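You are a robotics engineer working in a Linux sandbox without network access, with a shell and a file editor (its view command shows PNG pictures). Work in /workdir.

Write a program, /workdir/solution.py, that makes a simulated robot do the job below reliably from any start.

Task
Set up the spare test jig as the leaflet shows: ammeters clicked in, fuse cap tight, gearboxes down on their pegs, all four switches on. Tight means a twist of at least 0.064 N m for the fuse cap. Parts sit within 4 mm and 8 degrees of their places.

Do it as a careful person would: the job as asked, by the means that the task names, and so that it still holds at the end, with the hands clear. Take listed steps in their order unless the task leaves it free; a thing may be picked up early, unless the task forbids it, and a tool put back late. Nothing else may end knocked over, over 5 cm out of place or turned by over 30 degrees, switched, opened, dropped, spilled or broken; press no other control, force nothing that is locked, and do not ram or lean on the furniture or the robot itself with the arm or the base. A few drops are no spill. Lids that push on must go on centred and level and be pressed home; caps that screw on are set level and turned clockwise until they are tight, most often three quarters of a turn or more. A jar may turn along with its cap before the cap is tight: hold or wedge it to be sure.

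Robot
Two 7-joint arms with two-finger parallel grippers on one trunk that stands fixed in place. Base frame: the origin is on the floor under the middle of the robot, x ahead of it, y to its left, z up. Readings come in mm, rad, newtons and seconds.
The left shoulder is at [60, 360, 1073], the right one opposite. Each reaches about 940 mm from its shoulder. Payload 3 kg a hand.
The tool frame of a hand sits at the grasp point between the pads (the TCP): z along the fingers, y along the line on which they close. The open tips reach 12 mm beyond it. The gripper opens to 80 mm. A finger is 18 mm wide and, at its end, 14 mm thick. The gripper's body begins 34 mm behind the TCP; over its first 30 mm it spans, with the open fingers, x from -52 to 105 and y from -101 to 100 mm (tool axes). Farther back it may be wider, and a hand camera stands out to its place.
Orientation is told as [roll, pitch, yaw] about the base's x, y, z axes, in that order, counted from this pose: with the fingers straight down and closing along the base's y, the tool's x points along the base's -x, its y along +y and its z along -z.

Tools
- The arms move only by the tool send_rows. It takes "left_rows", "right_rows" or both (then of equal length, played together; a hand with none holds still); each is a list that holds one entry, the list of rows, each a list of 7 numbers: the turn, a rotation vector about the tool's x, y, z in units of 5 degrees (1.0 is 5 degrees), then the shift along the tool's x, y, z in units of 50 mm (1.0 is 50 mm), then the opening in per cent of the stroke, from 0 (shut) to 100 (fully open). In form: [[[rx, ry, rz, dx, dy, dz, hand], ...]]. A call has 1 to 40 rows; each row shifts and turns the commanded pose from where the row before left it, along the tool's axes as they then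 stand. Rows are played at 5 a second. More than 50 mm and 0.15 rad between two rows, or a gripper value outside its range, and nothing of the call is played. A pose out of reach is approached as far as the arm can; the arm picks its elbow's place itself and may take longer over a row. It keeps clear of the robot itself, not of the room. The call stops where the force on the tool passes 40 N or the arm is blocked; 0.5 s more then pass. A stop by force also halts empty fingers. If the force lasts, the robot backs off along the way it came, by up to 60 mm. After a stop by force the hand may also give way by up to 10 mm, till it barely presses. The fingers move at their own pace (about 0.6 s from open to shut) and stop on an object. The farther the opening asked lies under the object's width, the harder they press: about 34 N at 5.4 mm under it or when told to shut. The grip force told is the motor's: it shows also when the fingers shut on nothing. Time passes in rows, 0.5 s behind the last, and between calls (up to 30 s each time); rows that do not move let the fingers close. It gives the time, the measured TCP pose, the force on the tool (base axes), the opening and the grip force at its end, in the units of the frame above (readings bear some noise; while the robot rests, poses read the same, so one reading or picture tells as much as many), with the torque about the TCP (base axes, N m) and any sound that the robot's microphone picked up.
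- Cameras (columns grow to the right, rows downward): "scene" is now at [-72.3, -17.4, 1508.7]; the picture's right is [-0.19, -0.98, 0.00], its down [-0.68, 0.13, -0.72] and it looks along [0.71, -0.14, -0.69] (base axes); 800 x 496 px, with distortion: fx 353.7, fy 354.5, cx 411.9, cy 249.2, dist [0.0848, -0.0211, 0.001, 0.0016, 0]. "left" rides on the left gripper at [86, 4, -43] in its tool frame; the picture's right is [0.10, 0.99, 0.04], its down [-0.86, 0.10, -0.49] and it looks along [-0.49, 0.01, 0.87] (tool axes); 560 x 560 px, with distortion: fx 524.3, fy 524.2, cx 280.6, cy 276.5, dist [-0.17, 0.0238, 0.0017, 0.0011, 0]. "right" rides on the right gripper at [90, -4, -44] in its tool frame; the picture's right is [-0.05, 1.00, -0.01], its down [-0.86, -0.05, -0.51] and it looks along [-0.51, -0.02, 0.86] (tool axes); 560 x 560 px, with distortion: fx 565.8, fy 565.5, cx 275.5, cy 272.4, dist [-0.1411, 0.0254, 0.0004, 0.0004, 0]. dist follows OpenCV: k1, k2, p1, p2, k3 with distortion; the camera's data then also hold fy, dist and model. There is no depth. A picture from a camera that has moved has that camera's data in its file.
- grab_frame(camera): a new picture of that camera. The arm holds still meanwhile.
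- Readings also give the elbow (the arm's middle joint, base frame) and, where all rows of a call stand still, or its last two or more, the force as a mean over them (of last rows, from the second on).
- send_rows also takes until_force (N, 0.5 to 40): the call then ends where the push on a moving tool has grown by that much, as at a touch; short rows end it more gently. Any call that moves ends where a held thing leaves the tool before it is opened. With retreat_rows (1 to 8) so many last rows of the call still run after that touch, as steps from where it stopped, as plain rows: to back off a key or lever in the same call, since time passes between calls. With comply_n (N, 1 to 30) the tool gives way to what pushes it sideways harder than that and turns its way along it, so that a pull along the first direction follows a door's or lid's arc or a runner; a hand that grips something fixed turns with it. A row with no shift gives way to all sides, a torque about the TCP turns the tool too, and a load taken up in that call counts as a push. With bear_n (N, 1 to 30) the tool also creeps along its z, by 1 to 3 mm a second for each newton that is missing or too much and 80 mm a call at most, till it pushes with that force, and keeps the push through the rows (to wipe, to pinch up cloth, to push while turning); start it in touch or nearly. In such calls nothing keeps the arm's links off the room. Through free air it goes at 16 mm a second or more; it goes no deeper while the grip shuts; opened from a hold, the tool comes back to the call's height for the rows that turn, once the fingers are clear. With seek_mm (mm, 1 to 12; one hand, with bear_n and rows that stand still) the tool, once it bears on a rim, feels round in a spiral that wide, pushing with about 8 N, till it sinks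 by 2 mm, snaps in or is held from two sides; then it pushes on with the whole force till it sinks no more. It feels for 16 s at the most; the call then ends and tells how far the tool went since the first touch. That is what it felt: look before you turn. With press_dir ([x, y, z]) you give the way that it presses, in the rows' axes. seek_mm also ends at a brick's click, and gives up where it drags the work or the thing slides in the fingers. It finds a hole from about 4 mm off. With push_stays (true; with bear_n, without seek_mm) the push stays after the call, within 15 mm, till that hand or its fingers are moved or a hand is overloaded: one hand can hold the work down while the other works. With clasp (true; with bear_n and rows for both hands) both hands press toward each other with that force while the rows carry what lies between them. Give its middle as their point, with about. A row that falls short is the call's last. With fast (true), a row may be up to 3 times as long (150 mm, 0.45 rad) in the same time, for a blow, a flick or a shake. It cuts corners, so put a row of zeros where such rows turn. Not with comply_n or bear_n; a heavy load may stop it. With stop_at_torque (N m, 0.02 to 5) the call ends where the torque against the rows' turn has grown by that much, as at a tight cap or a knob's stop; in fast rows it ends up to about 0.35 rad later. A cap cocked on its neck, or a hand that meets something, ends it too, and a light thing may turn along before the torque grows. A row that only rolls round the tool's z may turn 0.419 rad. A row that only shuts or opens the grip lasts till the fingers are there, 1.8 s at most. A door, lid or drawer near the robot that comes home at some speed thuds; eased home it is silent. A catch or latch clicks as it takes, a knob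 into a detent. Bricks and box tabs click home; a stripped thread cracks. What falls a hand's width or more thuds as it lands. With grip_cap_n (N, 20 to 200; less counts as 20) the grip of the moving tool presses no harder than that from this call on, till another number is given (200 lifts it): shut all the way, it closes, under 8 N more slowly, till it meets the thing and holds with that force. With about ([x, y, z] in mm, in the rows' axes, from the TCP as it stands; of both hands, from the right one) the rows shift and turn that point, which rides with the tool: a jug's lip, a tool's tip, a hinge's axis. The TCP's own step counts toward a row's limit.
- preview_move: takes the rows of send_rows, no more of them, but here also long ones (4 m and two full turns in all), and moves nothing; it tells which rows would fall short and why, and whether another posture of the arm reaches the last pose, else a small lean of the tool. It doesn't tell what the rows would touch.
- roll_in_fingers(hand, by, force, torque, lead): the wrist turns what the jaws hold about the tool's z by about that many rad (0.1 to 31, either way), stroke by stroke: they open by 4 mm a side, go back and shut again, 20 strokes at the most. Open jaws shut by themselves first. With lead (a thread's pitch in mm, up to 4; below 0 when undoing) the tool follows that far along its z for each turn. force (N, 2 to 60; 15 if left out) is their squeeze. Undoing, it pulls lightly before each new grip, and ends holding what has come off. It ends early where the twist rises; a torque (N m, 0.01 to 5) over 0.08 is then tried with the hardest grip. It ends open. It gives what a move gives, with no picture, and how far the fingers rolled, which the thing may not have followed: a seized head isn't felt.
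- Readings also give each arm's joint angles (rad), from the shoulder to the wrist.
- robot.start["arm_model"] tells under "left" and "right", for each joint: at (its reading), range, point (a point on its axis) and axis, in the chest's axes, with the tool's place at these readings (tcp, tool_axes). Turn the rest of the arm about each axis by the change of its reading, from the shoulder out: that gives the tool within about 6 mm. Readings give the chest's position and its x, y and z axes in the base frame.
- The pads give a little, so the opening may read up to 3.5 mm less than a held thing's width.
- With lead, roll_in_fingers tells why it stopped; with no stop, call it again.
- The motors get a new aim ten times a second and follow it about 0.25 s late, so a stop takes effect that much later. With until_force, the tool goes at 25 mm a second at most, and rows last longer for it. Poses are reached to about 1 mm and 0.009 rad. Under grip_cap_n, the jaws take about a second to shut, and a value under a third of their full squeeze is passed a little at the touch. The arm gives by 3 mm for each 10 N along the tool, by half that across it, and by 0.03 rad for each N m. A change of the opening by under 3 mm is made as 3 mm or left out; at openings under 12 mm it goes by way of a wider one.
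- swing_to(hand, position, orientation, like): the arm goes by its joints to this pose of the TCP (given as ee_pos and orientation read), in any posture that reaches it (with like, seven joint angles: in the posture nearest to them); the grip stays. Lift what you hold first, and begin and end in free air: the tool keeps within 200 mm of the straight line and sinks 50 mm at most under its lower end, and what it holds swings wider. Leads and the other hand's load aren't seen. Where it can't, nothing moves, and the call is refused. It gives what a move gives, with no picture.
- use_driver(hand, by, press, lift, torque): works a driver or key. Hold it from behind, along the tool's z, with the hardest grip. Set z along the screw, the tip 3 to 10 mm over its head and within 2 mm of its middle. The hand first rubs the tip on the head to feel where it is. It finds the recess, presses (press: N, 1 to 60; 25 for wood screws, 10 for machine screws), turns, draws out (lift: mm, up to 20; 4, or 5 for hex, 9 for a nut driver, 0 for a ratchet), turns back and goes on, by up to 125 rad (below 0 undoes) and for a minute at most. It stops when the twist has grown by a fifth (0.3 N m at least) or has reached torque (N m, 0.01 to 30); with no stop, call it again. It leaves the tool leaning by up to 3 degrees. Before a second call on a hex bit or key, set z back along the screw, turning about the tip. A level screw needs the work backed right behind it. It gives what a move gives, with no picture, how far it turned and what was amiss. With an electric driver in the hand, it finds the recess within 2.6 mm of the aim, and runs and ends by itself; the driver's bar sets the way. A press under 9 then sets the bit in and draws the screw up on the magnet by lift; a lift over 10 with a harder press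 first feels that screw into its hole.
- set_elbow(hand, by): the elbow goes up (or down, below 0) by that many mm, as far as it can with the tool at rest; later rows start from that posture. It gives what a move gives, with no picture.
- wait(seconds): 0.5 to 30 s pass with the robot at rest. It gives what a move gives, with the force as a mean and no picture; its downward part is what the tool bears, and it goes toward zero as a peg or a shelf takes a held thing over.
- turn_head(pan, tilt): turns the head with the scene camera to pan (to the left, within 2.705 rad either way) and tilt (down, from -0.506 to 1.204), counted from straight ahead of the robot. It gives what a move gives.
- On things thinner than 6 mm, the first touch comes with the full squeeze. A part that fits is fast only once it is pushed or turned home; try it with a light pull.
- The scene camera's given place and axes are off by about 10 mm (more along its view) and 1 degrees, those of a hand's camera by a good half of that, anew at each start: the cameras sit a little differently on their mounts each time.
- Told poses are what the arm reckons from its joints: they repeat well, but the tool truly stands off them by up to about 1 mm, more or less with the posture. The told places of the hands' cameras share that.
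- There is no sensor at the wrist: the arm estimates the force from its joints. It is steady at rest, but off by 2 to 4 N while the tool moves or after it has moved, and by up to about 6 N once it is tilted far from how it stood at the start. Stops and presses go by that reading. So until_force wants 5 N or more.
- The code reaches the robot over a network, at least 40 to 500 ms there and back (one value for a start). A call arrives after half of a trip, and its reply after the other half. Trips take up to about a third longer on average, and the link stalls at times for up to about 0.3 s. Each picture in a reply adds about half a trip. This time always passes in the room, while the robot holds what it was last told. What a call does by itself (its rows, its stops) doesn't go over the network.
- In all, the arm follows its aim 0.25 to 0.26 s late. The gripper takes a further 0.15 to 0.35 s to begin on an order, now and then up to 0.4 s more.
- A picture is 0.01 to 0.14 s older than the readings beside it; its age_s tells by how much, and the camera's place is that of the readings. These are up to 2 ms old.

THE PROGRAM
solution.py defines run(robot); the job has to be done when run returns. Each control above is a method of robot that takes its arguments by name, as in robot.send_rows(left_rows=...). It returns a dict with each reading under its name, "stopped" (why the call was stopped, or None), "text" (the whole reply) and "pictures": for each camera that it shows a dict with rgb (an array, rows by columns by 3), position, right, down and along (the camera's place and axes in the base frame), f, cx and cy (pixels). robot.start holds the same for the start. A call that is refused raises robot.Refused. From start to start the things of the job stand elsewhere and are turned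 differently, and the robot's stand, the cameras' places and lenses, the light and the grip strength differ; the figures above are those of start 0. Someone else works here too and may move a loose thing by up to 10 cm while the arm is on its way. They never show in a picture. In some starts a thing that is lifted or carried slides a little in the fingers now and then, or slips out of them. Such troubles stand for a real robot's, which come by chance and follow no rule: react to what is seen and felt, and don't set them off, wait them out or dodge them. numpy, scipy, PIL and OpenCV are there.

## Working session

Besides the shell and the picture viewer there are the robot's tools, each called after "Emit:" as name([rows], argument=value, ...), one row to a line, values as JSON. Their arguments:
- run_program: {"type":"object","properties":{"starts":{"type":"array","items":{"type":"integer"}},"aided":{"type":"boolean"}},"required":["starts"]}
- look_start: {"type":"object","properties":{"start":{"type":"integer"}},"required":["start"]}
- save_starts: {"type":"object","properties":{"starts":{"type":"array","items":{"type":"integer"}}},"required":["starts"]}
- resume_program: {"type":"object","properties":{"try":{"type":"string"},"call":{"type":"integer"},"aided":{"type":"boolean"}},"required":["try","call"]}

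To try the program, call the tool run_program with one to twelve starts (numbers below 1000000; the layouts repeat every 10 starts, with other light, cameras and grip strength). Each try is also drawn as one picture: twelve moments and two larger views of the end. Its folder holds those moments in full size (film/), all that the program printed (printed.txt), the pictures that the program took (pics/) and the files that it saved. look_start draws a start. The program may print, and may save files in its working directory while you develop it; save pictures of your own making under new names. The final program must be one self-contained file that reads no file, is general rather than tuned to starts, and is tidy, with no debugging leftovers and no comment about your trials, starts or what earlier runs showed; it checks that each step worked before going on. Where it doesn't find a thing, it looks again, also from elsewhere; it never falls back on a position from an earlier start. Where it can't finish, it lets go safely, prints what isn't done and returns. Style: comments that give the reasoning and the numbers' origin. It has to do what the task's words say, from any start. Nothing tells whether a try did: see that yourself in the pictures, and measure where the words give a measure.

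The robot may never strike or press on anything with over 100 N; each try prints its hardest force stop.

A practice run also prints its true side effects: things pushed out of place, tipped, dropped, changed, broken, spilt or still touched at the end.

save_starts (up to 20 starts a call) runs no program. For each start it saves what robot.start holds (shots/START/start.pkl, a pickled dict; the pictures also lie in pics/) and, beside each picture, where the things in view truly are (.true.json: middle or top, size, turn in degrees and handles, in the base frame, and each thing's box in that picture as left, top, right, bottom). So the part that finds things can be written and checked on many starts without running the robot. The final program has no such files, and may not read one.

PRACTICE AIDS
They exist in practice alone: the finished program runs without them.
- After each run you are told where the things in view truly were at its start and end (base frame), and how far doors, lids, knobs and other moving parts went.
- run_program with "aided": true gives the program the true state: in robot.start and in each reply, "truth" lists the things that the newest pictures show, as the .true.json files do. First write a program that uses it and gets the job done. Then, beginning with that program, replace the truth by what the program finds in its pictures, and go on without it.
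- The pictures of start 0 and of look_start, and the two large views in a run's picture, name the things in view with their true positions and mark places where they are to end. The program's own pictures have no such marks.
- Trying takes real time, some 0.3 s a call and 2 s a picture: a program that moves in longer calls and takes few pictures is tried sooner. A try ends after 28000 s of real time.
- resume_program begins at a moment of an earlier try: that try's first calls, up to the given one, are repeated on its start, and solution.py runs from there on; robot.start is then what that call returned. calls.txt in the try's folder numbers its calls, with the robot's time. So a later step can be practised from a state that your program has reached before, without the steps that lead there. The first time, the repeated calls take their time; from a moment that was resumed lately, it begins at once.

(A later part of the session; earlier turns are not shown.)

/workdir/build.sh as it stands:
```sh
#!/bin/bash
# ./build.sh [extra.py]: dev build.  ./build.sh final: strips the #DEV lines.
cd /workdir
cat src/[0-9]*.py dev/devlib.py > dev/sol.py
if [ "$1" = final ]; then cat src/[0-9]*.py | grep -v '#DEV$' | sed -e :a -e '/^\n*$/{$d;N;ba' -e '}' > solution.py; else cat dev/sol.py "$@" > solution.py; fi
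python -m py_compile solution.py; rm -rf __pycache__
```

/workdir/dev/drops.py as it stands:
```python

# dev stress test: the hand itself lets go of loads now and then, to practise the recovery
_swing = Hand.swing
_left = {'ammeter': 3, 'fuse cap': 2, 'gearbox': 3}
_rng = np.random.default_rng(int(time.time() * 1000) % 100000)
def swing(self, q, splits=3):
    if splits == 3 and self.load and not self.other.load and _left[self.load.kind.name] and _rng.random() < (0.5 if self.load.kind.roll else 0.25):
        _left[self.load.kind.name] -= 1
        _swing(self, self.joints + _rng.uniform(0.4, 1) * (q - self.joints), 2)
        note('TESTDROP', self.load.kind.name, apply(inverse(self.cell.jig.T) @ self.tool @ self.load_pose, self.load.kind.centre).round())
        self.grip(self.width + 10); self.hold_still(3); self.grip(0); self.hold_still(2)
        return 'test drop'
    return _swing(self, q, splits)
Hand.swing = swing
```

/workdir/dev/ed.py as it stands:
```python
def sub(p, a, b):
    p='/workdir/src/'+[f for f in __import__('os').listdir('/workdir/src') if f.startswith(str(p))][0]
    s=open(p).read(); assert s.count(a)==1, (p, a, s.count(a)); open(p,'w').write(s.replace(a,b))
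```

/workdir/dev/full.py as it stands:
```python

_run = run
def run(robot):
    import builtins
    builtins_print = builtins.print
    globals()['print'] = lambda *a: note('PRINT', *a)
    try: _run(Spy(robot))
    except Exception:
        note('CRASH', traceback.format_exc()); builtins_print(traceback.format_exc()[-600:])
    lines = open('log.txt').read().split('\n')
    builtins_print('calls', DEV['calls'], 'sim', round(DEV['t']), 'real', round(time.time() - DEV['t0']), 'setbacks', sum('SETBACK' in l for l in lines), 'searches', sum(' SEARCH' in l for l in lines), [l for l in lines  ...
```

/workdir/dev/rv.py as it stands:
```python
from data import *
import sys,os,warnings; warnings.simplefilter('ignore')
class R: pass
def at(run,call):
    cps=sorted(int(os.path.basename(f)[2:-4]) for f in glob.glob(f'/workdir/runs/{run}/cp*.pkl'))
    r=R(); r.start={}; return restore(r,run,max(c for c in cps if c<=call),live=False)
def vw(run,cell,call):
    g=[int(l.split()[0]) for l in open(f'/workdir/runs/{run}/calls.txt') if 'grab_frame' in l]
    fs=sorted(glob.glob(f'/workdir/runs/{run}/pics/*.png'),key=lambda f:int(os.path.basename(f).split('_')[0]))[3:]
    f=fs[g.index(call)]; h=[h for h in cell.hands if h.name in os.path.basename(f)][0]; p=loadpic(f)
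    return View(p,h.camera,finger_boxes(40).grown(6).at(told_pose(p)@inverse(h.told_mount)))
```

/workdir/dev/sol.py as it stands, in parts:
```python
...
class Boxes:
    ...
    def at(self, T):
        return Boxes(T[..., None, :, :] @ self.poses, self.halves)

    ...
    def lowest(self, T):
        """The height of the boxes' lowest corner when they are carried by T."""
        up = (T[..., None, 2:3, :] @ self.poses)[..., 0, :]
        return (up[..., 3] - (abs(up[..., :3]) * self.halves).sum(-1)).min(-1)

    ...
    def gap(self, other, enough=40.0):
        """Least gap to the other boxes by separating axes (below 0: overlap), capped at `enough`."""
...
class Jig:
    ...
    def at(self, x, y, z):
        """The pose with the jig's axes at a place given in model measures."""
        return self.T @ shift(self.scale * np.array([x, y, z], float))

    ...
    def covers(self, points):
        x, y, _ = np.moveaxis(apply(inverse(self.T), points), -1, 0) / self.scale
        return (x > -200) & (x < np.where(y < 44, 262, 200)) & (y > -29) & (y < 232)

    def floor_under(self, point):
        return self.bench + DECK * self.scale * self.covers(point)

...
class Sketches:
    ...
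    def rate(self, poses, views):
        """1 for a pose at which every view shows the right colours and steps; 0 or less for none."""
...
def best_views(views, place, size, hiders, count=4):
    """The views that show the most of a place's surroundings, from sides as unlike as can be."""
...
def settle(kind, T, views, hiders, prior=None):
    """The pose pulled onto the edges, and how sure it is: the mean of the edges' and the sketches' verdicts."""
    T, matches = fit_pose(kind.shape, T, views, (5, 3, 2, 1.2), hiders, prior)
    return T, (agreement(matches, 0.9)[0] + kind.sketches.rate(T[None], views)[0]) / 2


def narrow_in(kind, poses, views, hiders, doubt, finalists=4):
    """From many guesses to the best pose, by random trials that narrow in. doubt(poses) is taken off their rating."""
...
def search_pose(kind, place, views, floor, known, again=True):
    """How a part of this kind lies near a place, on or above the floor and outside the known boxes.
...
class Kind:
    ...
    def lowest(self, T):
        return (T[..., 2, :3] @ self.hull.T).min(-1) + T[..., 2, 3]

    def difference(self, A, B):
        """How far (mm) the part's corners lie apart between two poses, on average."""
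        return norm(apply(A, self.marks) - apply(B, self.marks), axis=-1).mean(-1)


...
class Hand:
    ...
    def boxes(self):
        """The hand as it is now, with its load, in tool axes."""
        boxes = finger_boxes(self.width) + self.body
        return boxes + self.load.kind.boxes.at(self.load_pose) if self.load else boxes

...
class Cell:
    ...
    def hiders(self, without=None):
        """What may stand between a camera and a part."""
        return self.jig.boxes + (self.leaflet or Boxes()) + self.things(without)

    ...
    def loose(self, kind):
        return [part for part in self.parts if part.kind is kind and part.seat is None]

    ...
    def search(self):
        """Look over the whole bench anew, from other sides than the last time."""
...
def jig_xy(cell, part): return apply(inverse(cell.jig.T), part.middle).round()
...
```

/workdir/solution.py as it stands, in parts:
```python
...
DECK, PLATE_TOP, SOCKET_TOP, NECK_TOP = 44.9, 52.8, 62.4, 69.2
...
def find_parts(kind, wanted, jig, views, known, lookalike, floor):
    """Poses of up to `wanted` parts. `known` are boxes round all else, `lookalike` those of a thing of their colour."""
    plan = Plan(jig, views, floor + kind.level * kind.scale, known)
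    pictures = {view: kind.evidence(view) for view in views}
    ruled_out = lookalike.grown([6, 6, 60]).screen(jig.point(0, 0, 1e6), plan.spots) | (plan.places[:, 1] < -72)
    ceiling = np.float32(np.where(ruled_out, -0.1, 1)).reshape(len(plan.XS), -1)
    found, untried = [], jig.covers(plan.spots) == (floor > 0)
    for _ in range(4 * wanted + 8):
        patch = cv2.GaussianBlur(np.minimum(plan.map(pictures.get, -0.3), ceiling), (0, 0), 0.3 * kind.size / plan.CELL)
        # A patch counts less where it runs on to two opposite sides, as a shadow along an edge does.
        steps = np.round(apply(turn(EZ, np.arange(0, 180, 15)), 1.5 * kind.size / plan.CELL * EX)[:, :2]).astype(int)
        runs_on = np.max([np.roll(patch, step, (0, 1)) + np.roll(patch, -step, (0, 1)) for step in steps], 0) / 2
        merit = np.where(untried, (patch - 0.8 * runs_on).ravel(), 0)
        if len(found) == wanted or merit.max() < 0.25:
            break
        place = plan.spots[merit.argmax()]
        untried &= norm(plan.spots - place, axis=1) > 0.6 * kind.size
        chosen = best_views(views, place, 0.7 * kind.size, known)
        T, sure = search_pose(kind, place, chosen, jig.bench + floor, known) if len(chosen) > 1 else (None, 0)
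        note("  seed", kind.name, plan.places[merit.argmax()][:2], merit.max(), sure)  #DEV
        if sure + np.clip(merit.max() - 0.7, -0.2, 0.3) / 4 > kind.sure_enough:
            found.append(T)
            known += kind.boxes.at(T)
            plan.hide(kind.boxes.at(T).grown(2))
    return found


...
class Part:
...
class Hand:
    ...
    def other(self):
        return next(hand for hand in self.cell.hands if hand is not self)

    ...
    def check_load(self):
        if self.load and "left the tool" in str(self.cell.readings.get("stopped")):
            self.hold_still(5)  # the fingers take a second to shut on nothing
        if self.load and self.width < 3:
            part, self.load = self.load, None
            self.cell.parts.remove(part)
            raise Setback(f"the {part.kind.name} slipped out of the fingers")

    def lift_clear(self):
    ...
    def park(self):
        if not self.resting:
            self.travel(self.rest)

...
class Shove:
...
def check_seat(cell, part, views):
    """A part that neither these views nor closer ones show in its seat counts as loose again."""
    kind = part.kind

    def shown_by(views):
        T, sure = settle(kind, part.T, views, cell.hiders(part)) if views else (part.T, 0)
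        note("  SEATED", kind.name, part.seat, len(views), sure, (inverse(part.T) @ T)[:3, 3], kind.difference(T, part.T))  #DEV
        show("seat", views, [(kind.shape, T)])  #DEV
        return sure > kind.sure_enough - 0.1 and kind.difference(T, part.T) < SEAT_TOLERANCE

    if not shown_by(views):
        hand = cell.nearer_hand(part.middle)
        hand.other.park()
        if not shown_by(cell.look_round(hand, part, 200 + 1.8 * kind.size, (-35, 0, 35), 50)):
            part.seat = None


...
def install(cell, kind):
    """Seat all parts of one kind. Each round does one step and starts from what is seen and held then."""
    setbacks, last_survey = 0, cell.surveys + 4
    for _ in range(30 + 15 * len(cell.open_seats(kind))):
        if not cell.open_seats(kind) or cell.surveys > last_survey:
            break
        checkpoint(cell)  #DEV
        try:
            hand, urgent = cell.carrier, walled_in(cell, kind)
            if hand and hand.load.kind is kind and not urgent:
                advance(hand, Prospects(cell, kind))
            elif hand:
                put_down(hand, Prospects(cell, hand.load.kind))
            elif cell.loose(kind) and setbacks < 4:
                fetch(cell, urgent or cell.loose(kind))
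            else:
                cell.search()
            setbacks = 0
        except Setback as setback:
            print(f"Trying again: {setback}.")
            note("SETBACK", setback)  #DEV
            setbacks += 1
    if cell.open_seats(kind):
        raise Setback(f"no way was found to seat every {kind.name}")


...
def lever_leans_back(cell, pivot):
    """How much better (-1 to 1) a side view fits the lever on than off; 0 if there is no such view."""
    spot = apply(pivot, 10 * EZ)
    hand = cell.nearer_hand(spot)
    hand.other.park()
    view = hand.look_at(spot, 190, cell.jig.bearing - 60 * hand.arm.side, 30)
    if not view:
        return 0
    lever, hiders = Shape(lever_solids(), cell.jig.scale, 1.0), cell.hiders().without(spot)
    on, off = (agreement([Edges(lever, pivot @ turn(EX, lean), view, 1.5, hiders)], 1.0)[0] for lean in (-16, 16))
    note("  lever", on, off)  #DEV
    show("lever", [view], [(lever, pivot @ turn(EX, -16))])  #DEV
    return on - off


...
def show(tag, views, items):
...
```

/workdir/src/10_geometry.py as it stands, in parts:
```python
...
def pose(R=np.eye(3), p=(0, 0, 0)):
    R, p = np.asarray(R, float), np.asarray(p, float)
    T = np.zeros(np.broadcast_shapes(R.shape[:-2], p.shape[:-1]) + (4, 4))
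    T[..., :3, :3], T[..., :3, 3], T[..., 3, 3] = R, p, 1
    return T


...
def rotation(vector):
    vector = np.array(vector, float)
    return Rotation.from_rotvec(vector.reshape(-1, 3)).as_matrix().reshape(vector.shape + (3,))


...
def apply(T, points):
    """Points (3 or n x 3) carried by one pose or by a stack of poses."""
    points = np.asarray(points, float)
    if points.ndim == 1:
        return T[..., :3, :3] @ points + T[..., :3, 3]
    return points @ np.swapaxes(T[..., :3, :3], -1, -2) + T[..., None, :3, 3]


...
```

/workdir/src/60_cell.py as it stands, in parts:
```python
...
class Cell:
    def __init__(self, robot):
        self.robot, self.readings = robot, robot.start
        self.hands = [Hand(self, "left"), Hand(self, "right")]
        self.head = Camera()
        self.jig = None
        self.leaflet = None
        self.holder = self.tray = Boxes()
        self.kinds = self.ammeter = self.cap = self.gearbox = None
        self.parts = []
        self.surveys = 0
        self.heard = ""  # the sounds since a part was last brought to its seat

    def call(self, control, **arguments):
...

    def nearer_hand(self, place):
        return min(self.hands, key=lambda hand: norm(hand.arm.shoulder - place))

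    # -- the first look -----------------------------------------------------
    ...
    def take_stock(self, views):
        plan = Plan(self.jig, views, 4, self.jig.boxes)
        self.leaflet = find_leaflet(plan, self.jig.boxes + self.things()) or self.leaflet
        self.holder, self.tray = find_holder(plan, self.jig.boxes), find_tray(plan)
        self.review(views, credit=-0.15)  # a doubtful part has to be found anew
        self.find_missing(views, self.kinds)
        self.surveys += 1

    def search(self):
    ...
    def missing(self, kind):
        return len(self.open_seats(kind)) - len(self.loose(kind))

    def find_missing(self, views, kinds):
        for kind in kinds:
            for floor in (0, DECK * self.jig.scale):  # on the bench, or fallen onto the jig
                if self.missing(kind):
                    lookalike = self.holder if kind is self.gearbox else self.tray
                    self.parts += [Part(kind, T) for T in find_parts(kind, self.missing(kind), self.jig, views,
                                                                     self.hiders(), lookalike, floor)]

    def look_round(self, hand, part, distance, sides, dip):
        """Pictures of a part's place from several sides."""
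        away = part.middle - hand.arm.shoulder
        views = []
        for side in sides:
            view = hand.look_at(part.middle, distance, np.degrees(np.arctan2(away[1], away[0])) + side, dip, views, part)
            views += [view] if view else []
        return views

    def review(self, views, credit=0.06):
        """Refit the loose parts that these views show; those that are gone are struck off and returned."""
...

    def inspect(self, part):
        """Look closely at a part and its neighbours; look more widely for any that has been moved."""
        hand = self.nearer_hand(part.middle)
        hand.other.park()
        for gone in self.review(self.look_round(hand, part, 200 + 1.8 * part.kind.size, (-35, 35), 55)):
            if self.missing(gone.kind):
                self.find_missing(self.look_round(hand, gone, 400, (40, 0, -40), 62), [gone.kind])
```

```bash
cd /workdir && grep -E "seed" runs/034_start4/log.txt | awk '$1>800' | cut -c1-60 | awk '$1<945' | awk '{print $1,$4,$5,$6,$7,$8,$9}' | tr '\n' ';'; echo; echo; grep -E "seed" runs/034_start4/log.txt | awk '$1>975' | awk '{print $1,$4,$5,$6,$7,$8,$9}' | tr '\n' ';'; echo; echo; grep -E "seed amm" runs/034_start6/log.txt | awk '$1>160' | awk '{print $1,$5,$6,$7,$8,$9}' | tr '\n' ';'; cat src/30_vision.py | sed -n 1,110p
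```

```text
845 gearbox [424. 52.] 0.304 0.256 ;845 gearbox [468. 220.] 0.302 0.221 ;845 gearbox [324. 72.] 0.275 0.190 ;845 gearbox [360. 240.] 0.256 0.185 ;845 gearbox [ 4. 52.] 1.083 0.395;845 gearbox [ 0. 16.] 0.980 0.503;845 gearbox [ 0. 88.] 0.542 0;845 gearbox [-168. 124.] 0.287 0.299 ;856 gearbox [272. 104.] 0.540 0 ;856 gearbox [364. 24.] 0.495 0 ;856 gearbox [276. 140.] 0.440 0.339 ;856 gearbox [284. 200.] 0.411 0.248 ;856 gearbox [276. 68.] 0.308 0.277 ;856 gearbox [300. 168.] 0.256 0.322 ;856 gearbox [ 0. 32.] 1.159 0.417;856 gearbox [ 0. 68.] 0.964 0.404;856 gearbox [ 0. -4.] 0.499 0.388;856 gearbox [32. 48.] 0.434 0.377 ;856 gearbox [-32. 48.] 0.299 0.396 ;897 gearbox [456. 220.] 0.311 0.223 ;897 gearbox [412. 48.] 0.309 0.243 ;897 gearbox [316. 80.] 0.263 0.241 ;897 gearbox [ 0. 28.] 1.131 0.326;897 gearbox [ 0. 64.] 1.005 0.364;897 gearbox [-176. 124.] 0.390 0.223 ;897 gearbox [-4. -8.] 0.372 0.397 ;897 gearbox [-32. 44.] 0.331 0.292 ;897 gearbox [176. 236.] 0.330 0 ;897 gearbox [-160. 92.] 0.265 0.369 ;897 gearbox [32. 48.] 0.251 0.311 ;940 gearbox [420. 48.] 0.304 0.299 ;940 gearbox [364. 236.] 0.304 0.214 ;940 gearbox [464. 220.] 0.299 0.235 ;940 gearbox [316. 64.] 0.272 0.305 ;940 gearbox [ 0. 40.] 1.059 0.393;940 gearbox [ 0. 76.] 0.777 0.577;940 gearbox [-60. 124.] 0.277 0.309 ;940 gearbox [-172. 120.] 0.265 0.234 ;

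1017 gearbox [312. 280.] 0.753 0.781 ;1017 gearbox [328. 312.] 0.545 0.478 ;1017 gearbox [360. 328.] 0.319 0.464 ;1017 gearbox [348. 280.] 0.309 0.300 ;1017 gearbox [460. 220.] 0.306 0.202 ;1017 gearbox [412. 48.] 0.305 0.243 ;1017 gearbox [312. 76.] 0.258 0.247 ;1017 gearbox [-176. 124.] 0.364 0.222 ;1017 gearbox [-56. 132.] 0.257 0.437 ;

210 [388. 252.] 1.136 0.277 ;210 [316. 328.] 0.811 0.369 ;210 [296. 316.] 0.592 0.355 ;210 [-600. -40.] 0.575 0.152 ;210 [-64. 340.] 0.552 0.282 ;210 [148. 340.] 0.525 0.333 ;210 [196. 84.] 0.515 0.353 ;210 [-44. 328.] 0.488 0.295 ;210 [-200. 84.] 0.484 0.377 ;210 [-596. -60.] 0.477 0.267 ;210 [408. 256.] 0.456 0.290 ;210 [384. 272.] 0.436 0.258 ;210 [ 32. 336.] 0.436 0.293;210 [-596. -20.] 0.419 0.151 ;210 [156. 224.] 0.400 0.301 ;210 [-488. 124.] 0.398 0.282 ;210 [168. 336.] 0.394 0.334 ;210 [-308. 292.] 0.372 0.342 ;210 [-600. 156.] 0.365 0.276 ;210 [384. 232.] 0.363 0.262 ;210 [-172. 8.] 0.660 0.422 ;210 [160. 188.] 0.653 0.339 ;210 [-168. -12.] 0.652 0.399 ;210 [-120. 112.] 0.622 0.703 ;210 [-144. 212.] 0.606 0.225 ;210 [140. 176.] 0.556 0.374 ;210 [ 20. 120.] 0.548 0.739;210 [-164. 208.] 0.540 0.257 ;210 [ 52. 176.] 0.540 0.365;210 [-92. 56.] 0.523 0.314 ;210 [-76. -8.] 0.498 0.536 ;210 [-44. 180.] 0.495 0.321 ;210 [-64. 184.] 0.392 0.333 ;210 [136. 196.] 0.384 0.331 ;210 [48. -8.] 0.383 0.298 ;210 [ 40. 104.] 0.359 0.313;210 [-184. 88.] 0.326 0.319 ;210 [ 28. -12.] 0.317 0.301;210 [-156. 24.] 0.306 0.373 ;210 [-56. -12.] 0.301 0.259 ;409 [384. 252.] 1.223 0.286 ;409 [308. 324.] 0.786 0.370 ;409 [-68. 340.] 0.624 0.289 ;409 [288. 316.] 0.621 0.360 ;409 [-204. 72.] 0.557 0.361 ;409 [148. 340.] 0.531 0.397 ;409 [612. 428.] 0.531 0.297 ;409 [404. 256.] 0.509 0.248 ;409 [-600. -60.] 0.497 0 ;409 [-48. 328.] 0.488 0.272 ;409 [388. 272.]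 0.480 0.253 ;409 [-208. 92.] 0.466 0.362 ;409 [-180. -12.] 0.801 0.401 ;409 [-144. 216.] 0.643 0.401 ;409 [ 20. -12.] 0.638 0.315;409 [ 40. 180.] 0.569 0.319;409 [-84. 0.] 0.556 0.478 ;409 [-52. 216.] 0.519 0.284 ;409 [ 60. 184.] 0.498 0.397;409 [-92. 52.] 0.481 0.435 ;409 [-96. 28.] 0.429 0.543 ;409 [-164. 212.] 0.424 0.259 ;409 [16. 8.] 0.412 0.335 ;409 [-72. 48.] 0.389 0.499 ;451 [388. 252.] 1.158 0.262 ;451 [312. 324.] 0.812 0.321 ;451 [-600. -44.] 0.691 0.292 ;451 [292. 316.] 0.587 0.321 ;451 [-60. 332.] 0.561 0.243 ;451 [148. 340.] 0.524 0.374 ;451 [-596. -64.] 0.511 0 ;451 [-204. 72.] 0.497 0.362 ;451 [196. 88.] 0.495 0.346 ;451 [-588. 168.] 0.489 0.219 ;451 [-40. 324.] 0.476 0.305 ;451 [-596. -24.] 0.472 0.185 ;451 [-172. -12.] 0.811 0.338 ;451 [ 52. 176.] 0.657 0.386;451 [-148. 212.] 0.630 0.321 ;451 [-48. 216.] 0.572 0.304 ;451 [-168. 8.] 0.543 0.378 ;451 [148. 208.] 0.535 0.283 ;451 [-92. 48.] 0.524 0.663 ;# ---------------------------------------------------------------------------
# Seeing: pictures, shapes made of convex solids, and fitting the one to the other.
# ---------------------------------------------------------------------------

# How surfaces look: brightness, yellowness and redness, all counted from the bench top's colour.
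LOOKS = {"bench": (1, 0, 0), "black": (0.3, 0, 0), "slate": (0.75, -0.05, -0.05), "bezel": (1.05, 0, 0),
         "steel": (0.9, 0, 0), "white": (1.4, 0, 0.03), "beige": (1.05, 0.08, 0.08), "brass": (0.9, 0.6, 0.25),
         "yellow": (0.95, 0.7, 0.15), "orange": (0.8, 0.7, 0.42), "pink": (0.85, 0.2, 0.42),
         "wood": (0.8, 0.35, 0.33)}
MATERIALS = list(LOOKS)
LOOK_TABLE = np.array(list(LOOKS.values()), np.float32)


def ramp(x, low, high):
    """-1 at `low`, +1 at `high`."""
    return np.clip(2 * (x - low) / (high - low) - 1, -1, 1)


def sample(image, uv, outside=0.0):
    """The image's values at pixel positions of any shape."""
    flat = np.asarray(uv, np.float32).reshape(-1, 2)
    padded = np.resize(flat, (len(flat) // 1024 + 1, 1024, 2))
    got = cv2.remap(image, padded, None, cv2.INTER_LINEAR, borderValue=(outside,) * 4)
    return got.reshape((-1,) + image.shape[2:])[:len(flat)].reshape(np.shape(uv)[:-1] + image.shape[2:])


def told_pose(picture):
    return frame(picture["along"], picture["right"], picture["position"])


class Camera:
    """What is learnt about one camera: how far it truly sits from its told pose, and its colour cast."""

    def __init__(self):
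        self.correction = np.eye(4)
        self.bench_rgb = np.array([140.0, 140, 140])


class View:
    """One picture, freed of distortion. `hiders` are boxes that may stand in the line of sight."""

    def __init__(self, picture, camera, hiders=Boxes()):
        self.camera, self.told, self.hiders = camera, told_pose(picture), hiders
        self.focal = np.array([picture["f"], picture.get("fy", picture["f"])])
        self.centre = np.array([picture["cx"], picture["cy"]]) + 16
        height, width = picture["rgb"].shape[:2]
        self.size = np.array([width, height]) + 32
        K = np.array([[self.focal[0], 0, picture["cx"]], [0, self.focal[1], picture["cy"]], [0, 0, 1]])
        wider = K.copy()
        wider[:2, 2] = self.centre
        source = cv2.initUndistortRectifyMap(K, np.array(picture.get("dist", np.zeros(5)), float), None, wider,
                                             tuple(self.size.tolist()), cv2.CV_32FC2)[0]
        self.rgb = cv2.remap(np.ascontiguousarray(picture["rgb"], np.uint8), source, None, cv2.INTER_CUBIC,
                             borderMode=cv2.BORDER_REPLICATE)
        self.valid = ((source > 2) & (source < [width - 3, height - 3])).all(2).astype(np.uint8)
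        self.balance(camera.bench_rgb)

    def balance(self, bench_rgb):
        """Turn the colours into brightness, yellowness and redness against the bench top."""
        r, g, b = cv2.split(cv2.GaussianBlur(self.rgb / np.float32(bench_rgb), (0, 0), 0.8))
        level = np.maximum(np.maximum(r, g), b) + 0.08
        self.look = cv2.merge([(r + 2 * g + b) / 4, ((r + g) / 2 - b) / level, (r - g) / level])

    @property
    def pose(self):
        return self.told @ self.camera.correction

    @property
    def eye(self):
        return self.pose[:3, 3]

    def project(self, points):
        T = self.pose
        q = (points - T[:3, 3]) @ T[:3, :3]
        return q[..., :2] / np.maximum(q[..., 2:], 0.5) * self.focal + self.centre

    def rays(self, uv):
        xy = (np.asarray(uv) - self.centre) / self.focal
        return unit(np.concatenate([xy, np.ones_like(xy[..., :1])], -1) @ self.pose[:3, :3].T)

    def on_level(self, uv, z):
        rays = self.rays(uv)
        return self.eye + rays * (z - self.eye[2]) / np.minimum(rays[..., 2:], -0.02)

    def sees(self, points, hiders=Boxes()):
        """Which points lie in the picture with no box in front of them."""
        seen = sample(self.valid, self.project(points)) > 0
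        seen[seen] = ~(self.hiders + hiders).screen(self.eye, points[seen])
        return seen


def block(x0, x1, y0, y1, z0, z1, bevel=0.0):
    """Corners of a box with bevelled edges."""
    corners = np.stack(grid((x0, x1), (y0, y1), (z0, z1)), 1)
    inward = -np.sign(corners - corners.mean(0)) * bevel
    return np.concatenate([corners + inward * (1 - axis) for axis in np.eye(3)])


def round_bar(axis, centre, *rings, sides=14):
    """Corners of a turned solid along an axis; rings are (place on the axis, radius)."""
    angles = np.arange(sides) * 2 * np.pi / sides
    circle = np.stack([np.cos(angles), np.sin(angles)], 1)
    return np.concatenate([np.insert(centre + radius * circle, axis, place, 1) for place, radius in rings])


def slab(x0, x1, *outline):
    """Corners of an outline in the y-z plane, drawn out along x."""
    return np.array([(x, y, z) for x in (x0, x1) for y, z in outline], float)
```

```bash
cd /workdir/dev && cat > t_deck.py <<'E'
from rv import *
import sol, time
sol.note = lambda *a: None
cases = [('034_start4', 804, 845, 0, 945), ('034_start4', 856, 897, 0, 945), ('034_start4', 897, 940, 0, 945), ('034_start6', 367, 409, 1, 456), ('034_start6', 409, 451, 1, 456), ('034_start6', 168, 210, 1, 456)]
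for run, a, b, k, later in cases[int(sys.argv[1])::2]:
    c2 = at(run, later); 
    cell = at(run, a); kind = cell.kinds[k]
    true = [p for p in c2.loose(c2.kinds[k]) if c2.jig.covers(p.middle)][0]
    g=[int(l.split()[0]) for l in open(f'/workdir/runs/{run}/calls.txt') if 'grab_frame' in l]
    views = [vw(run, cell, c) for c in g if a < c <= b]
    known = cell.hiders()
    chosen = best_views(views, true.middle, 0.7*kind.size, known)
    T, sure = settle(kind, true.T, chosen, known)
    print(run, a, 'true', jig_xy(c2, true), 'up', true.T[2,:3].round(2), 'low', round(kind.lowest(T)-cell.jig.bench), 'sure %.2f'%sure, len(chosen), 'sketch %.2f'%kind.sketches.rate(T[None], chosen)[0], 'overlap', kind.boxes.at(T).gap(known,0).round(1))
    t=time.time(); out=[]
    for i in range(6):
        place = true.middle + np.r_[np.random.normal(size=2)*10, 0]
        T2, s2 = search_pose(kind, place, chosen, cell.jig.floor_under(true.middle), known)
        out.append('%.2f/%.0f'%(s2, kind.difference(T2, T)))
    print('   ', out, round(time.time()-t))
E
(python t_deck.py 0 > /tmp/a.txt 2>&1 & python t_deck.py 1 > /tmp/b.txt 2>&1; wait); cat /tmp/a.txt /tmp/b.txt
```

```text
034_start4 804 true [ 5. 39. 96.] up [ 0.16  0.12 -0.98] low 51 sure 0.63 4 sketch 0.57 overlap -3.7
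    ['0.39/28', '0.37/94', '0.36/135', '0.37/94', '0.39/93', '0.37/92'] 14
034_start4 897 true [ 5. 39. 96.] up [ 0.16  0.12 -0.98] low 50 sure 0.66 3 sketch 0.66 overlap -5.0
    ['0.36/93', '0.40/93', '0.53/20', '0.41/92', '0.40/94', '0.39/113'] 11
034_start6 409 true [-76.  31.  62.] up [0.01 1.   0.02] low 49 sure 0.70 4 sketch 0.64 overlap -6.1
    ['0.66/0', '0.66/0', '0.66/0', '0.66/0', '0.66/0', '0.65/0'] 10
034_start4 856 true [ 5. 39. 96.] up [ 0.16  0.12 -0.98] low 52 sure 0.66 4 sketch 0.61 overlap -3.5
    ['0.39/113', '0.34/94', '0.35/143', '0.66/0', '0.30/143', '0.32/133'] 13
034_start6 367 true [-76.  31.  62.] up [0.01 1.   0.02] low 48 sure 0.63 4 sketch 0.54 overlap -6.1
    ['0.45/45', '0.51/69', '0.45/84', '0.50/66', '0.51/66', '0.49/88'] 9
034_start6 168 true [-76.  31.  62.] up [0.01 1.   0.02] low 47 sure 0.60 4 sketch 0.51 overlap -6.5
    ['0.53/33', '0.52/33', '0.50/37', '0.57/90', '0.55/39', '0.57/90'] 10
```

```bash
cd /workdir/dev && cat > e3.py <<'E'
from ed import sub
sub(46, '''def search_pose(kind, place, views, floor, known, again=True):
    """How a part of this kind lies near a place, on or above the floor and outside the known boxes.

    Guesses are thin far from the place, so a find out there is made the middle of a second search.
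    """
    rng, count = kind.rng, 3000
    tilts = pose(rotation(rng.normal(size=(count, 3)) * rng.choice([0.03, 0.3, 0.6], (count, 1))))
''', '''def search_pose(kind, place, views, floor, known, thorough=False):
    """How a part of this kind lies near a place, on or above the floor and outside the known boxes.

    A quick search tries the usual ways to lie. A middling find is made the middle of a thorough
    one, which also tries any way that a part may come to lie after a fall.
    """
    rng, count = kind.rng, 20000 if thorough else 3000
    tilts = pose(rotation(rng.normal(size=(count, 3)) * rng.choice([0.03, 0.3, 0.6] + [2, 2] * thorough, (count, 1))))
''')
sub(46, '''    fit = narrow_in(kind, poses, views, known, doubt)
    middle = apply(fit[0], kind.centre)
    if again and 0.4 < fit[1] < 0.8 and norm((middle - place)[:2]) > 0.3 * kind.size:
        return max(fit, search_pose(kind, middle, views, floor, known, False), key=lambda fit: fit[1])
    return fit
''', '''    fit = narrow_in(kind, poses, views, known, doubt, 10 if thorough else 4)
    if not thorough and abs(fit[1] - kind.sure_enough) < 0.16:
        between = (place + apply(fit[0], kind.centre)) / 2
        return max(fit, search_pose(kind, between, views, floor, known, True), key=lambda fit: fit[1])
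    return fit
''')
E
cp -r ../src /tmp/src_before_e3; python e3.py; cd ..; ./build.sh dev/full.py; cd dev; (python t_deck.py 0 > /tmp/a.txt 2>&1 & python t_deck.py 1 > /tmp/b.txt 2>&1; wait); cat /tmp/a.txt /tmp/b.txt; cat t_parts.py par.sh
```

```text
034_start4 804 true [ 5. 39. 96.] up [ 0.16  0.12 -0.98] low 51 sure 0.63 4 sketch 0.57 overlap -3.7
    ['0.64/0', '0.59/2', '0.64/0', '0.50/7', '0.63/0', '0.63/0'] 52
034_start4 897 true [ 5. 39. 96.] up [ 0.16  0.12 -0.98] low 50 sure 0.66 3 sketch 0.66 overlap -5.0
    ['0.63/2', '0.64/0', '0.64/0', '0.64/0', '0.58/5', '0.64/0'] 39
034_start6 409 true [-76.  31.  62.] up [0.01 1.   0.02] low 49 sure 0.70 4 sketch 0.64 overlap -6.1
    ['0.66/0', '0.66/0', '0.66/0', '0.66/0', '0.66/0', '0.66/0'] 16
034_start4 856 true [ 5. 39. 96.] up [ 0.16  0.12 -0.98] low 52 sure 0.66 4 sketch 0.61 overlap -3.5
    ['0.32/143', '0.66/0', '0.28/133', '0.66/0', '0.28/121', '0.32/144'] 27
034_start6 367 true [-76.  31.  62.] up [0.01 1.   0.02] low 48 sure 0.63 4 sketch 0.54 overlap -6.1
    ['0.53/63', '0.52/46', '0.51/64', '0.56/65', '0.54/65', '0.52/46'] 29
034_start6 168 true [-76.  31.  62.] up [0.01 1.   0.02] low 47 sure 0.60 4 sketch 0.51 overlap -6.5
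    ['0.56/90', '0.55/39', '0.55/39', '0.51/35', '0.55/39', '0.54/29'] 24
from data import *
import sys,warnings; warnings.simplefilter('ignore')
for L in map(int,sys.argv[1:]):
    jig,views=calibrated(L); tr=truth(L); views=views[1:]; t=time.time()
    lf,ho,ty=pickle.load(open(f'flat{L}.pkl','rb'))
    kinds=[K(jig.scale) for K in (Gearbox,Ammeter,Cap)]; print(L,'kinds',round(time.time()-t,1))
    known=jig.boxes+lf+ho; out=[]
    spots=apply(jig.T,np.stack(grid(Plan.XS,Plan.YS,[3]),1))
    def under(b): return b.screen(jig.point(0,100,1e6),spots).reshape(len(Plan.XS),-1)
    for kind,name in zip(kinds,('yellow gearbox','plug-in ammeter','fuse cap')):
        allowed=np.ones((len(Plan.XS),len(Plan.YS)),np.float32); allowed[:,Plan.YS<-72]=-1
        allowed[under((ho if kind is kinds[0] else ty).grown(6))]=-0.1
        log=[]; t=time.time(); found=find_parts(kind,kind.count,jig,views,known,allowed,log)
        print('  ',name,len(found),'tries',len(log),round(time.time()-t,1),end=': ')
        for p,m,T,sure,ch,gap in log:
            d=min([norm(apply(T,kind.centre)-x['centre']) for x in tr[name]]) if sure else -1
            if d<30 or sure>0.48: print('[m%.2f s%.2f e%.1f]'%(m,sure,d),end=' ')
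            if any(T is f for f in found): out.append((kinds.index(kind),T,[views.index(v)+1 for v in ch]))
        print()
        for T in found: known+=kind.boxes.at(T)
    pickle.dump(out,open(f'parts{L}.pkl','wb'))
#!/bin/bash
cd /workdir/dev; export OMP_NUM_THREADS=1 OPENBLAS_NUM_THREADS=1
python $1 0 1 2 3 4 > /tmp/a.txt 2>&1 & python $1 5 6 7 8 9 > /tmp/b.txt 2>&1; wait; cat /tmp/a.txt /tmp/b.txt
```

```bash
cd /workdir/dev && cat > e4.py <<'E'
from ed import sub
sub(46, "abs(fit[1] - kind.sure_enough) < 0.16:", "kind.sure_enough - 0.17 < fit[1] < 0.8:")
sub(46, '''    """Poses of up to `wanted` parts. `known` are boxes round all else, `lookalike` those of a thing of their colour."""
''', '''    """Poses of up to `wanted` parts, and the near misses, each with how far it fell short.

    `known` are boxes round all else, `lookalike` those of a thing of the parts' colour.
    """
''')
sub(46, '''    found, untried = [], jig''', '''    found, misses, untried = [], [], jig''')
sub(46, '''        if sure + np.clip(merit.max() - 0.7, -0.2, 0.3) / 4 > kind.sure_enough:
''', '''        lack = kind.sure_enough - sure - np.clip(merit.max() - 0.7, -0.2, 0.3) / 4
        if lack < 0:
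''')
sub(46, '''    return found
''', '''        elif lack < 0.15:
            misses.append((lack, T))
    return found, misses
''')
sub(60, '''        self.surveys = 0
''', '''        self.surveys = 0
        self.lost_track = False  # whether a part has gone missing since the last survey
''')
sub(60, '''        self.find_missing(views, self.kinds)
        self.surveys += 1
''', '''        suspects = self.find_missing(views, self.kinds)
        self.surveys, self.lost_track = self.surveys + 1, False
        for suspect in suspects[:3] if self.surveys > 1 else ():
            self.look_for(suspect, 300)
''')
s = open('/workdir/src/60_cell.py').read()
a, b = s.index('    def find_missing('), s.index('    def look_round(')
s = s[:a] + '''    def find_missing(self, views, kinds):
        """Add the missing parts that these views show. Gives the near misses, the likeliest first."""
        suspects = []
        for kind in kinds:
            for floor in (0, DECK * self.jig.scale):  # on the bench, or fallen onto the jig
                if self.missing(kind):
                    lookalike = self.holder if kind is self.gearbox else self.tray
                    found, misses = find_parts(kind, self.missing(kind), self.jig, views, self.hiders(), lookalike, floor)
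                    self.parts += [Part(kind, T) for T in found]
                    suspects += [(lack, Part(kind, T)) for lack, T in misses]
        return [part for _, part in sorted(suspects, key=lambda suspect: suspect[0]) if self.missing(part.kind)]

    def look_for(self, part, distance):
        """Look for a missing part round a place where it may be."""
        if self.missing(part.kind):
            self.find_missing(self.look_round(part, distance, (40, 0, -40), 62), [part.kind])

''' + s[b:]
a = s.index('    def inspect(')
s = s[:a] + '''    def inspect(self, part):
        """Look closely at a part and its neighbours; look more widely for any that has been moved."""
        for gone in self.review(self.look_round(part, 200 + 1.8 * part.kind.size, (-35, 35), 55)):
            known = len(self.parts)
            self.look_for(gone, 400)
            self.lost_track |= len(self.parts) == known and self.missing(gone.kind) > 0
'''
open('/workdir/src/60_cell.py', 'w').write(s)
sub(60, '''    def look_round(self, hand, part, distance, sides, dip):
        """Pictures of a part's place from several sides."""
''', '''    def look_round(self, part, distance, sides, dip):
        """Pictures of a part's place from several sides."""
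        hand = self.onlooker(part.middle)
''')
sub(60, '''    def nearer_hand(self, place):
        return min(self.hands, key=lambda hand: norm(hand.arm.shoulder - place))
''', '''    def onlooker(self, place):
        """The hand that is nearer to a place; the other one makes room for it."""
        hand = min(self.hands, key=lambda hand: norm(hand.arm.shoulder - place))
        hand.other.park()
        return hand
''')
sub(80, '''    if not shown_by(views):
        hand = cell.nearer_hand(part.middle)
        hand.other.park()
        if not shown_by(cell.look_round(hand, part, 200 + 1.8 * kind.size, (-35, 0, 35), 50)):
            part.seat = None
''', '''    if not shown_by(views) and not shown_by(cell.look_round(part, 200 + 1.8 * kind.size, (-35, 0, 35), 50)):
        part.seat = None
''')
sub(85, '''    hand = cell.nearer_hand(spot)
    hand.other.park()
''', '''    hand = cell.onlooker(spot)
''')
sub(50, '''            self.cell.parts.remove(part)
''', '''            self.cell.parts.remove(part)
            self.cell.lost_track = True
''')
sub(80, "cell.surveys + 4", "cell.surveys + 7")
sub(80, "and setbacks < 4:", "and setbacks < 4 and not cell.lost_track:")
E
python e4.py; cd ..; grep -n "nearer_hand\|look_round" src/*.py | cut -c1-150; sed -i 's/self.grip(self.width + 10); self.hold_still(3);/self.grip(self.width + 25); self.hold_still(4);/; s/_left = .*/_left = {"ammeter": 2, "fuse cap": 2, "gearbox": 3}/' dev/drops.py; ./build.sh dev/drops.py dev/full.py; python -m pyflakes solution.py 2>/dev/null | head
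```

```text
src/60_cell.py:174:            self.find_missing(self.look_round(part, distance, (40, 0, -40), 62), [part.kind])
src/60_cell.py:176:    def look_round(self, part, distance, sides, dip):
src/60_cell.py:211:        for gone in self.review(self.look_round(part, 200 + 1.8 * part.kind.size, (-35, 35), 55)):
src/80_seating.py:64:    if not shown_by(views) and not shown_by(cell.look_round(part, 200 + 1.8 * kind.size, (-35, 0, 35), 50)):
```

```bash
cd /workdir/dev && python - <<'E'
from ed import sub
sub(60, '''        hand.other.park()
        return hand
''', '''        with suppress(Setback):
            hand.other.park()
        return hand
''')
E
cd .. && ./build.sh dev/drops.py dev/full.py
```

```text
(no output)
```

Emit:
run_program(starts=[0,2,7,9], aided=true)

```text
start 0: the program ran to its end; ended at 1555 s after 657 calls; force stops 0; side effects: none; picture: runs/035_start0/film.png
truly, at the start (base frame, mm): yellow gearbox middle [750.0, 218.0, 781.0], turned -119.0 degrees; yellow gearbox middle [774.0, 51.0, 775.0], turned 77.0 degrees; yellow gearbox middle [897.0, 95.0, 781.0], turned -100.0 degrees; yellow gearbox middle [872.0, 258.0, 775.0], turned 30.0 degrees; plug-in ammeter middle [699.0, -716.0, 750.0], turned 81.0 degrees; plug-in ammeter middle [564.0, -665.0, 750.0], turned -173.0 degrees; plug-in ammeter middle [692.0, -411.0, 753.0], turned -100.0 degrees; plug-in ammeter middle [494.0, -526.0, 750.0], turned -23.0 degrees; fuse cap middle [675.0, -472.0, 752.0], turned 13.0 degrees; spare jig first switch middle [652.0, 11.0, 799.0], turned to -0.0 degrees (shut 0.0, open 32.0); spare jig fourth switch middle [585.0, -278.0, 799.0], turned to -0.0 degrees (shut 0.0, open 32.0); spare jig second switch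 middle [630.0, -85.0, 799.0], turned to -0.0 degrees (shut 0.0, open 32.0); spare jig third switch middle [608.0, -182.0, 799.0], turned to -0.0 degrees (shut 0.0, open 32.0); meter holder middle [669.0, -545.0, 751.0], turned -102.0 degrees
truly, at the end (base frame, mm): yellow gearbox middle [750.0, 219.0, 781.0], turned -119.0 degrees; yellow gearbox middle [743.0, 66.0, 773.0], turned 77.0 degrees; yellow gearbox middle [897.0, 95.0, 781.0], turned -100.0 degrees; yellow gearbox middle [872.0, 258.0, 775.0], turned 30.0 degrees; plug-in ammeter middle [827.0, -143.0, 820.0], turned -103.0 degrees; plug-in ammeter middle [782.0, -336.0, 820.0], turned -103.0 degrees; plug-in ammeter middle [805.0, -239.0, 820.0], turned -103.0 degrees; plug-in ammeter middle [799.0, 129.0, 756.0], turned 64.0 degrees; fuse cap middle [676.0, -473.0, 752.0], turned -41.0 degrees
truly, parts that move: spare jig first switch turns from 0 (shut) to 32 (open) degrees: -0 at the start, -0 to -0 on the way, -0 at the end; spare jig fourth switch turns from 0 (shut) to 32 (open) degrees: -0 at the start, -0 to -0 on the way, -0 at the end; spare jig second switch turns from 0 (shut) to 32 (open) degrees: -0 at the start, -0 to -0 on the way, -0 at the end; spare jig third switch turns from 0 (shut) to 32 (open) degrees: -0 at the start, -0 to -0 on the way, -0 at the end
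calls 653 sim 1555 real 1789 setbacks 4 searches 8 ['652 1539s PRINT Giving up: no way was found to seat every ammeter. Not done: clicking the ammeters in, screwing the fuse cap tight, setting the gearboxes on their pegs, checking the parts over, switching on.']

start 2: the program ran to its end; ended at 2351 s after 1134 calls; force stops 0; side effects: none; picture: runs/035_start2/film.png
truly, at the start (base frame, mm): yellow gearbox middle [714.0, 625.0, 781.0], turned 126.0 degrees; yellow gearbox middle [773.0, 427.0, 788.0], turned 15.0 degrees; yellow gearbox middle [916.0, 399.0, 781.0], turned -5.0 degrees; yellow gearbox middle [913.0, 602.0, 781.0], turned -133.0 degrees; plug-in ammeter middle [666.0, -154.0, 779.0], turned 135.0 degrees; plug-in ammeter middle [526.0, -235.0, 755.0], turned -112.0 degrees; plug-in ammeter middle [680.0, -105.0, 758.0], turned -167.0 degrees; plug-in ammeter middle [774.0, -353.0, 758.0], turned 87.0 degrees; fuse cap middle [547.0, -77.0, 751.0], turned 89.0 degrees; spare jig fourth switch middle [589.0, 19.0, 807.0], turned to -0.0 degrees (shut 0.0, open 32.0); meter holder middle [697.0, -228.0, 756.0], turned -96.0 degrees
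truly, at the end (base frame, mm): yellow gearbox middle [714.0, 625.0, 781.0], turned 126.0 degrees; yellow gearbox middle [773.0, 427.0, 788.0], turned 15.0 degrees; yellow gearbox middle [916.0, 399.0, 781.0], turned -5.0 degrees; yellow gearbox middle [913.0, 602.0, 781.0], turned -133.0 degrees; plug-in ammeter middle [836.0, 299.0, 829.0], turned -96.0 degrees; plug-in ammeter middle [815.0, 90.0, 829.0], turned -95.0 degrees; plug-in ammeter middle [826.0, 195.0, 829.0], turned -95.0 degrees; plug-in ammeter middle [805.0, -15.0, 829.0], turned -96.0 degrees; fuse cap middle [146.0, -129.0, 56.0], turned -125.0 degrees
truly, parts that move: spare jig fourth switch turns from 0 (shut) to 32 (open) degrees: -0 at the start, -0 to -0 on the way, -0 at the end; spare jig first switch turns from 0 (shut) to 32 (open) degrees: -0 at the start, -0 to -0 on the way, -0 at the end; spare jig second switch turns from 0 (shut) to 32 (open) degrees: -0 at the start, -0 to -0 on the way, -0 at the end; spare jig third switch turns from 0 (shut) to 32 (open) degrees: -0 at the start, -0 to -0 on the way, -0 at the end
calls 1130 sim 2351 real 2695 setbacks 38 searches 15 ['1129 2346s PRINT Giving up: no way was found to seat every fuse cap. Not done: screwing the fuse cap tight, setting the gearboxes on their pegs, checking the parts over, switching on.']

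start 7: the program ran to its end; ended at 3046 s after 1206 calls; force stops 0; side effects: none; picture: runs/035_start7/film.png
truly, at the start (base frame, mm): yellow gearbox middle [743.0, 419.0, 771.0], turned 6.0 degrees; yellow gearbox middle [580.0, 202.0, 771.0], turned 29.0 degrees; yellow gearbox middle [925.0, 320.0, 777.0], turned 75.0 degrees; yellow gearbox middle [856.0, 67.0, 771.0], turned -6.0 degrees; plug-in ammeter middle [594.0, -557.0, 749.0], turned 126.0 degrees; plug-in ammeter middle [716.0, -551.0, 751.0], turned 23.0 degrees; plug-in ammeter middle [674.0, -312.0, 749.0], turned -108.0 degrees; plug-in ammeter middle [788.0, -378.0, 750.0], turned 38.0 degrees; fuse cap middle [915.0, -432.0, 742.0], turned 45.0 degrees; spare jig first switch middle [589.0, 108.0, 796.0], turned to -0.0 degrees (shut 0.0, open 32.0); spare jig fourth switch middle [558.0, -192.0, 796.0], turned to -0.0 degrees (shut 0.0, open 32.0); spare jig second switch middle [579.0, 8.0, 796.0], turned to -0.0 degrees (shut 0.0, open 32.0); meter holder middle [639.0, -447.0, 747.0], turned -96.0 degrees; gearbox holder middle [800.0, 247.0, 738.0], turned -87.0 degrees
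truly, at the end (base frame, mm): yellow gearbox middle [662.0, -218.0, 842.0], turned -95.0 degrees; yellow gearbox middle [694.0, 84.0, 842.0], turned -96.0 degrees; yellow gearbox middle [683.0, -18.0, 842.0], turned -96.0 degrees; yellow gearbox middle [673.0, -118.0, 842.0], turned -96.0 degrees; plug-in ammeter middle [796.0, 75.0, 817.0], turned -96.0 degrees; plug-in ammeter middle [785.0, -25.0, 817.0], turned -97.0 degrees; plug-in ammeter middle [764.0, -226.0, 817.0], turned -96.0 degrees; plug-in ammeter middle [775.0, -125.0, 817.0], turned -96.0 degrees; fuse cap middle [563.0, -288.0, 799.0], turned -138.0 degrees
truly, parts that move: spare jig first switch turns from 0 (shut) to 32 (open) degrees: -0 at the start, -0 to 32 on the way, 32 at the end; spare jig fourth switch turns from 0 (shut) to 32 (open) degrees: -0 at the start, -0 to 32 on the way, 32 at the end; spare jig second switch turns from 0 (shut) to 32 (open) degrees: -0 at the start, -0 to 32 on the way, 32 at the end; spare jig third switch turns from 0 (shut) to 32 (open) degrees: -0 at the start, -0 to 32 on the way, 32 at the end
calls 1203 sim 3046 real 5464 setbacks 9 searches 7 []

start 9: the program ran to its end; ended at 2136 s after 694 calls; force stops 0; side effects: none; picture: runs/035_start9/film.png
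truly, at the start (base frame, mm): yellow gearbox middle [821.0, 204.0, 789.0], turned 80.0 degrees; yellow gearbox middle [653.0, 339.0, 788.0], turned -171.0 degrees; yellow gearbox middle [728.0, 445.0, 788.0], turned -92.0 degrees; yellow gearbox middle [861.0, 420.0, 788.0], turned 74.0 degrees; plug-in ammeter middle [665.0, -537.0, 766.0], turned 103.0 degrees; plug-in ammeter middle [898.0, -472.0, 761.0], turned -178.0 degrees; plug-in ammeter middle [544.0, -494.0, 761.0], turned 76.0 degrees; plug-in ammeter middle [909.0, -377.0, 761.0], turned -4.0 degrees; fuse cap middle [835.0, -296.0, 757.0], turned 67.0 degrees; spare jig first switch middle [638.0, 175.0, 814.0], turned to -0.0 degrees (shut 0.0, open 32.0); spare jig fourth switch middle [567.0, -133.0, 814.0], turned to -0.0 degrees (shut 0.0, open 32.0); meter holder middle [720.0, -448.0, 762.0], turned -99.0 degrees; gearbox holder middle [813.0, 300.0, 753.0], turned -109.0 degrees
truly, at the end (base frame, mm): yellow gearbox middle [821.0, 204.0, 789.0], turned 80.0 degrees; yellow gearbox middle [653.0, 339.0, 788.0], turned -171.0 degrees; yellow gearbox middle [728.0, 445.0, 788.0], turned -92.0 degrees; yellow gearbox middle [861.0, 420.0, 788.0], turned 74.0 degrees; plug-in ammeter middle [911.0, -28.0, 761.0], turned -71.0 degrees; plug-in ammeter middle [824.0, 11.0, 835.0], turned -103.0 degrees; plug-in ammeter middle [848.0, 114.0, 835.0], turned -103.0 degrees; plug-in ammeter middle [777.0, -194.0, 835.0], turned -103.0 degrees; fuse cap middle [835.0, -296.0, 757.0], turned 67.0 degrees
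truly, parts that move: spare jig first switch turns from 0 (shut) to 32 (open) degrees: -0 at the start, -0 to -0 on the way, -0 at the end; spare jig fourth switch turns from 0 (shut) to 32 (open) degrees: -0 at the start, -0 to -0 on the way, -0 at the end; spare jig second switch turns from 0 (shut) to 32 (open) degrees: -0 at the start, -0 to -0 on the way, -0 at the end; spare jig third switch turns from 0 (shut) to 32 (open) degrees: -0 at the start, -0 to -0 on the way, -0 at the end
calls 690 sim 2136 real 3779 setbacks 27 searches 8 ['689 2131s PRINT Giving up: no way was found to seat every ammeter. Not done: clicking the ammeters in, screwing the fuse cap tight, setting the gearboxes on their pegs, checking the parts over, switching on.']
```

```bash
cd /workdir; for s in 0 9; do echo "== $s"; grep -E "PICK|SHOVE|SETBACK|SEARCH|PUT DOWN| SEAT |TESTDROP" runs/035_start$s/log.txt | sed -E 's/\[\[.*//' | cut -c1-80 | awk '{$2=""; print}' | head -34; done
```

```text
== 0
49  PICK ammeter [399. -36. 14.] right 9.6 2.4
76  TESTDROP ammeter [-142. 65. 185.]
80  SETBACK the ammeter slipped out of the fingers
80  SEARCH
126  PICK ammeter [518. 64. 13.] right 9.5 2.3
129  SETBACK the ammeter isn't where it was
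133  PICK ammeter [537. 207. 13.] right 11.0 3.9
142  TESTDROP ammeter [288. 166. 130.]
146  SETBACK the ammeter slipped out of the fingers
146  SEARCH
193  PICK ammeter [516. -7. 14.] right 9.5 2.4
228  SEAT ammeter 3 right [ 0.17 -0.03 -0.98]
255  PICK ammeter [238. 122. 18.] right 10.4 3.0
288  SEAT ammeter 2 right [ 0.34 -0.08 -0.94]
315  PICK ammeter [322. 316. 14.] right 14.0 5.9
340  SETBACK the ammeter slipped out of the fingers
340  SEARCH
387  PICK ammeter [-83. 177. 73.] right 14.5 6.5
421  SEAT ammeter 1 right [ 0.34 -0.08 -0.94]
442  SEARCH
484  SEARCH
526  SEARCH
568  SEARCH
610  SEARCH
== 9
49  PICK ammeter [502. 55. 15.] right 8.4 3.0
70  SEAT ammeter 0 left [ 0.49 -0.11 -0.87]
94  PICK ammeter [517. 184. 20.] right 8.8 3.0
113  SEAT ammeter 1 left [ 0.49 -0.11 -0.87]
118  TESTDROP ammeter [-52. 200. 163.]
122  SETBACK the ammeter slipped out of the fingers
122  SEARCH
169  SETBACK no way to get at the ammeter
173  SETBACK no way to get at the ammeter
177  SETBACK no way to get at the ammeter
181  SETBACK no way to get at the ammeter
181  SEARCH
227  SETBACK no way to get at the ammeter
231  SETBACK no way to get at the ammeter
235  SETBACK no way to get at the ammeter
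239  SETBACK no way to get at the ammeter
239  SEARCH
285  SETBACK no way to get at the ammeter
289  PICK ammeter [400. 395. 15.] right 17.1 11.3
297  TESTDROP ammeter [399. 114. 109.]
301  SETBACK the ammeter slipped out of the fingers
301  SEARCH
348  PICK ammeter [406. 84. 28.] right 9.4 3.6
367  SEAT ammeter 1 left [ 0.49 -0.11 -0.87]
399  PICK ammeter [307. 385. 15.] right 14.2 7.1
434  SEAT ammeter 3 right [ 0.34 -0.08 -0.94]
461  SETBACK no way to get at the ammeter
465  SETBACK no way to get at the ammeter
469  SETBACK no way to get at the ammeter
473  SETBACK no way to get at the ammeter
473  SEARCH
519  SETBACK no way to get at the ammeter
523  SETBACK no way to get at the ammeter
527  SETBACK no way to get at the ammeter
```

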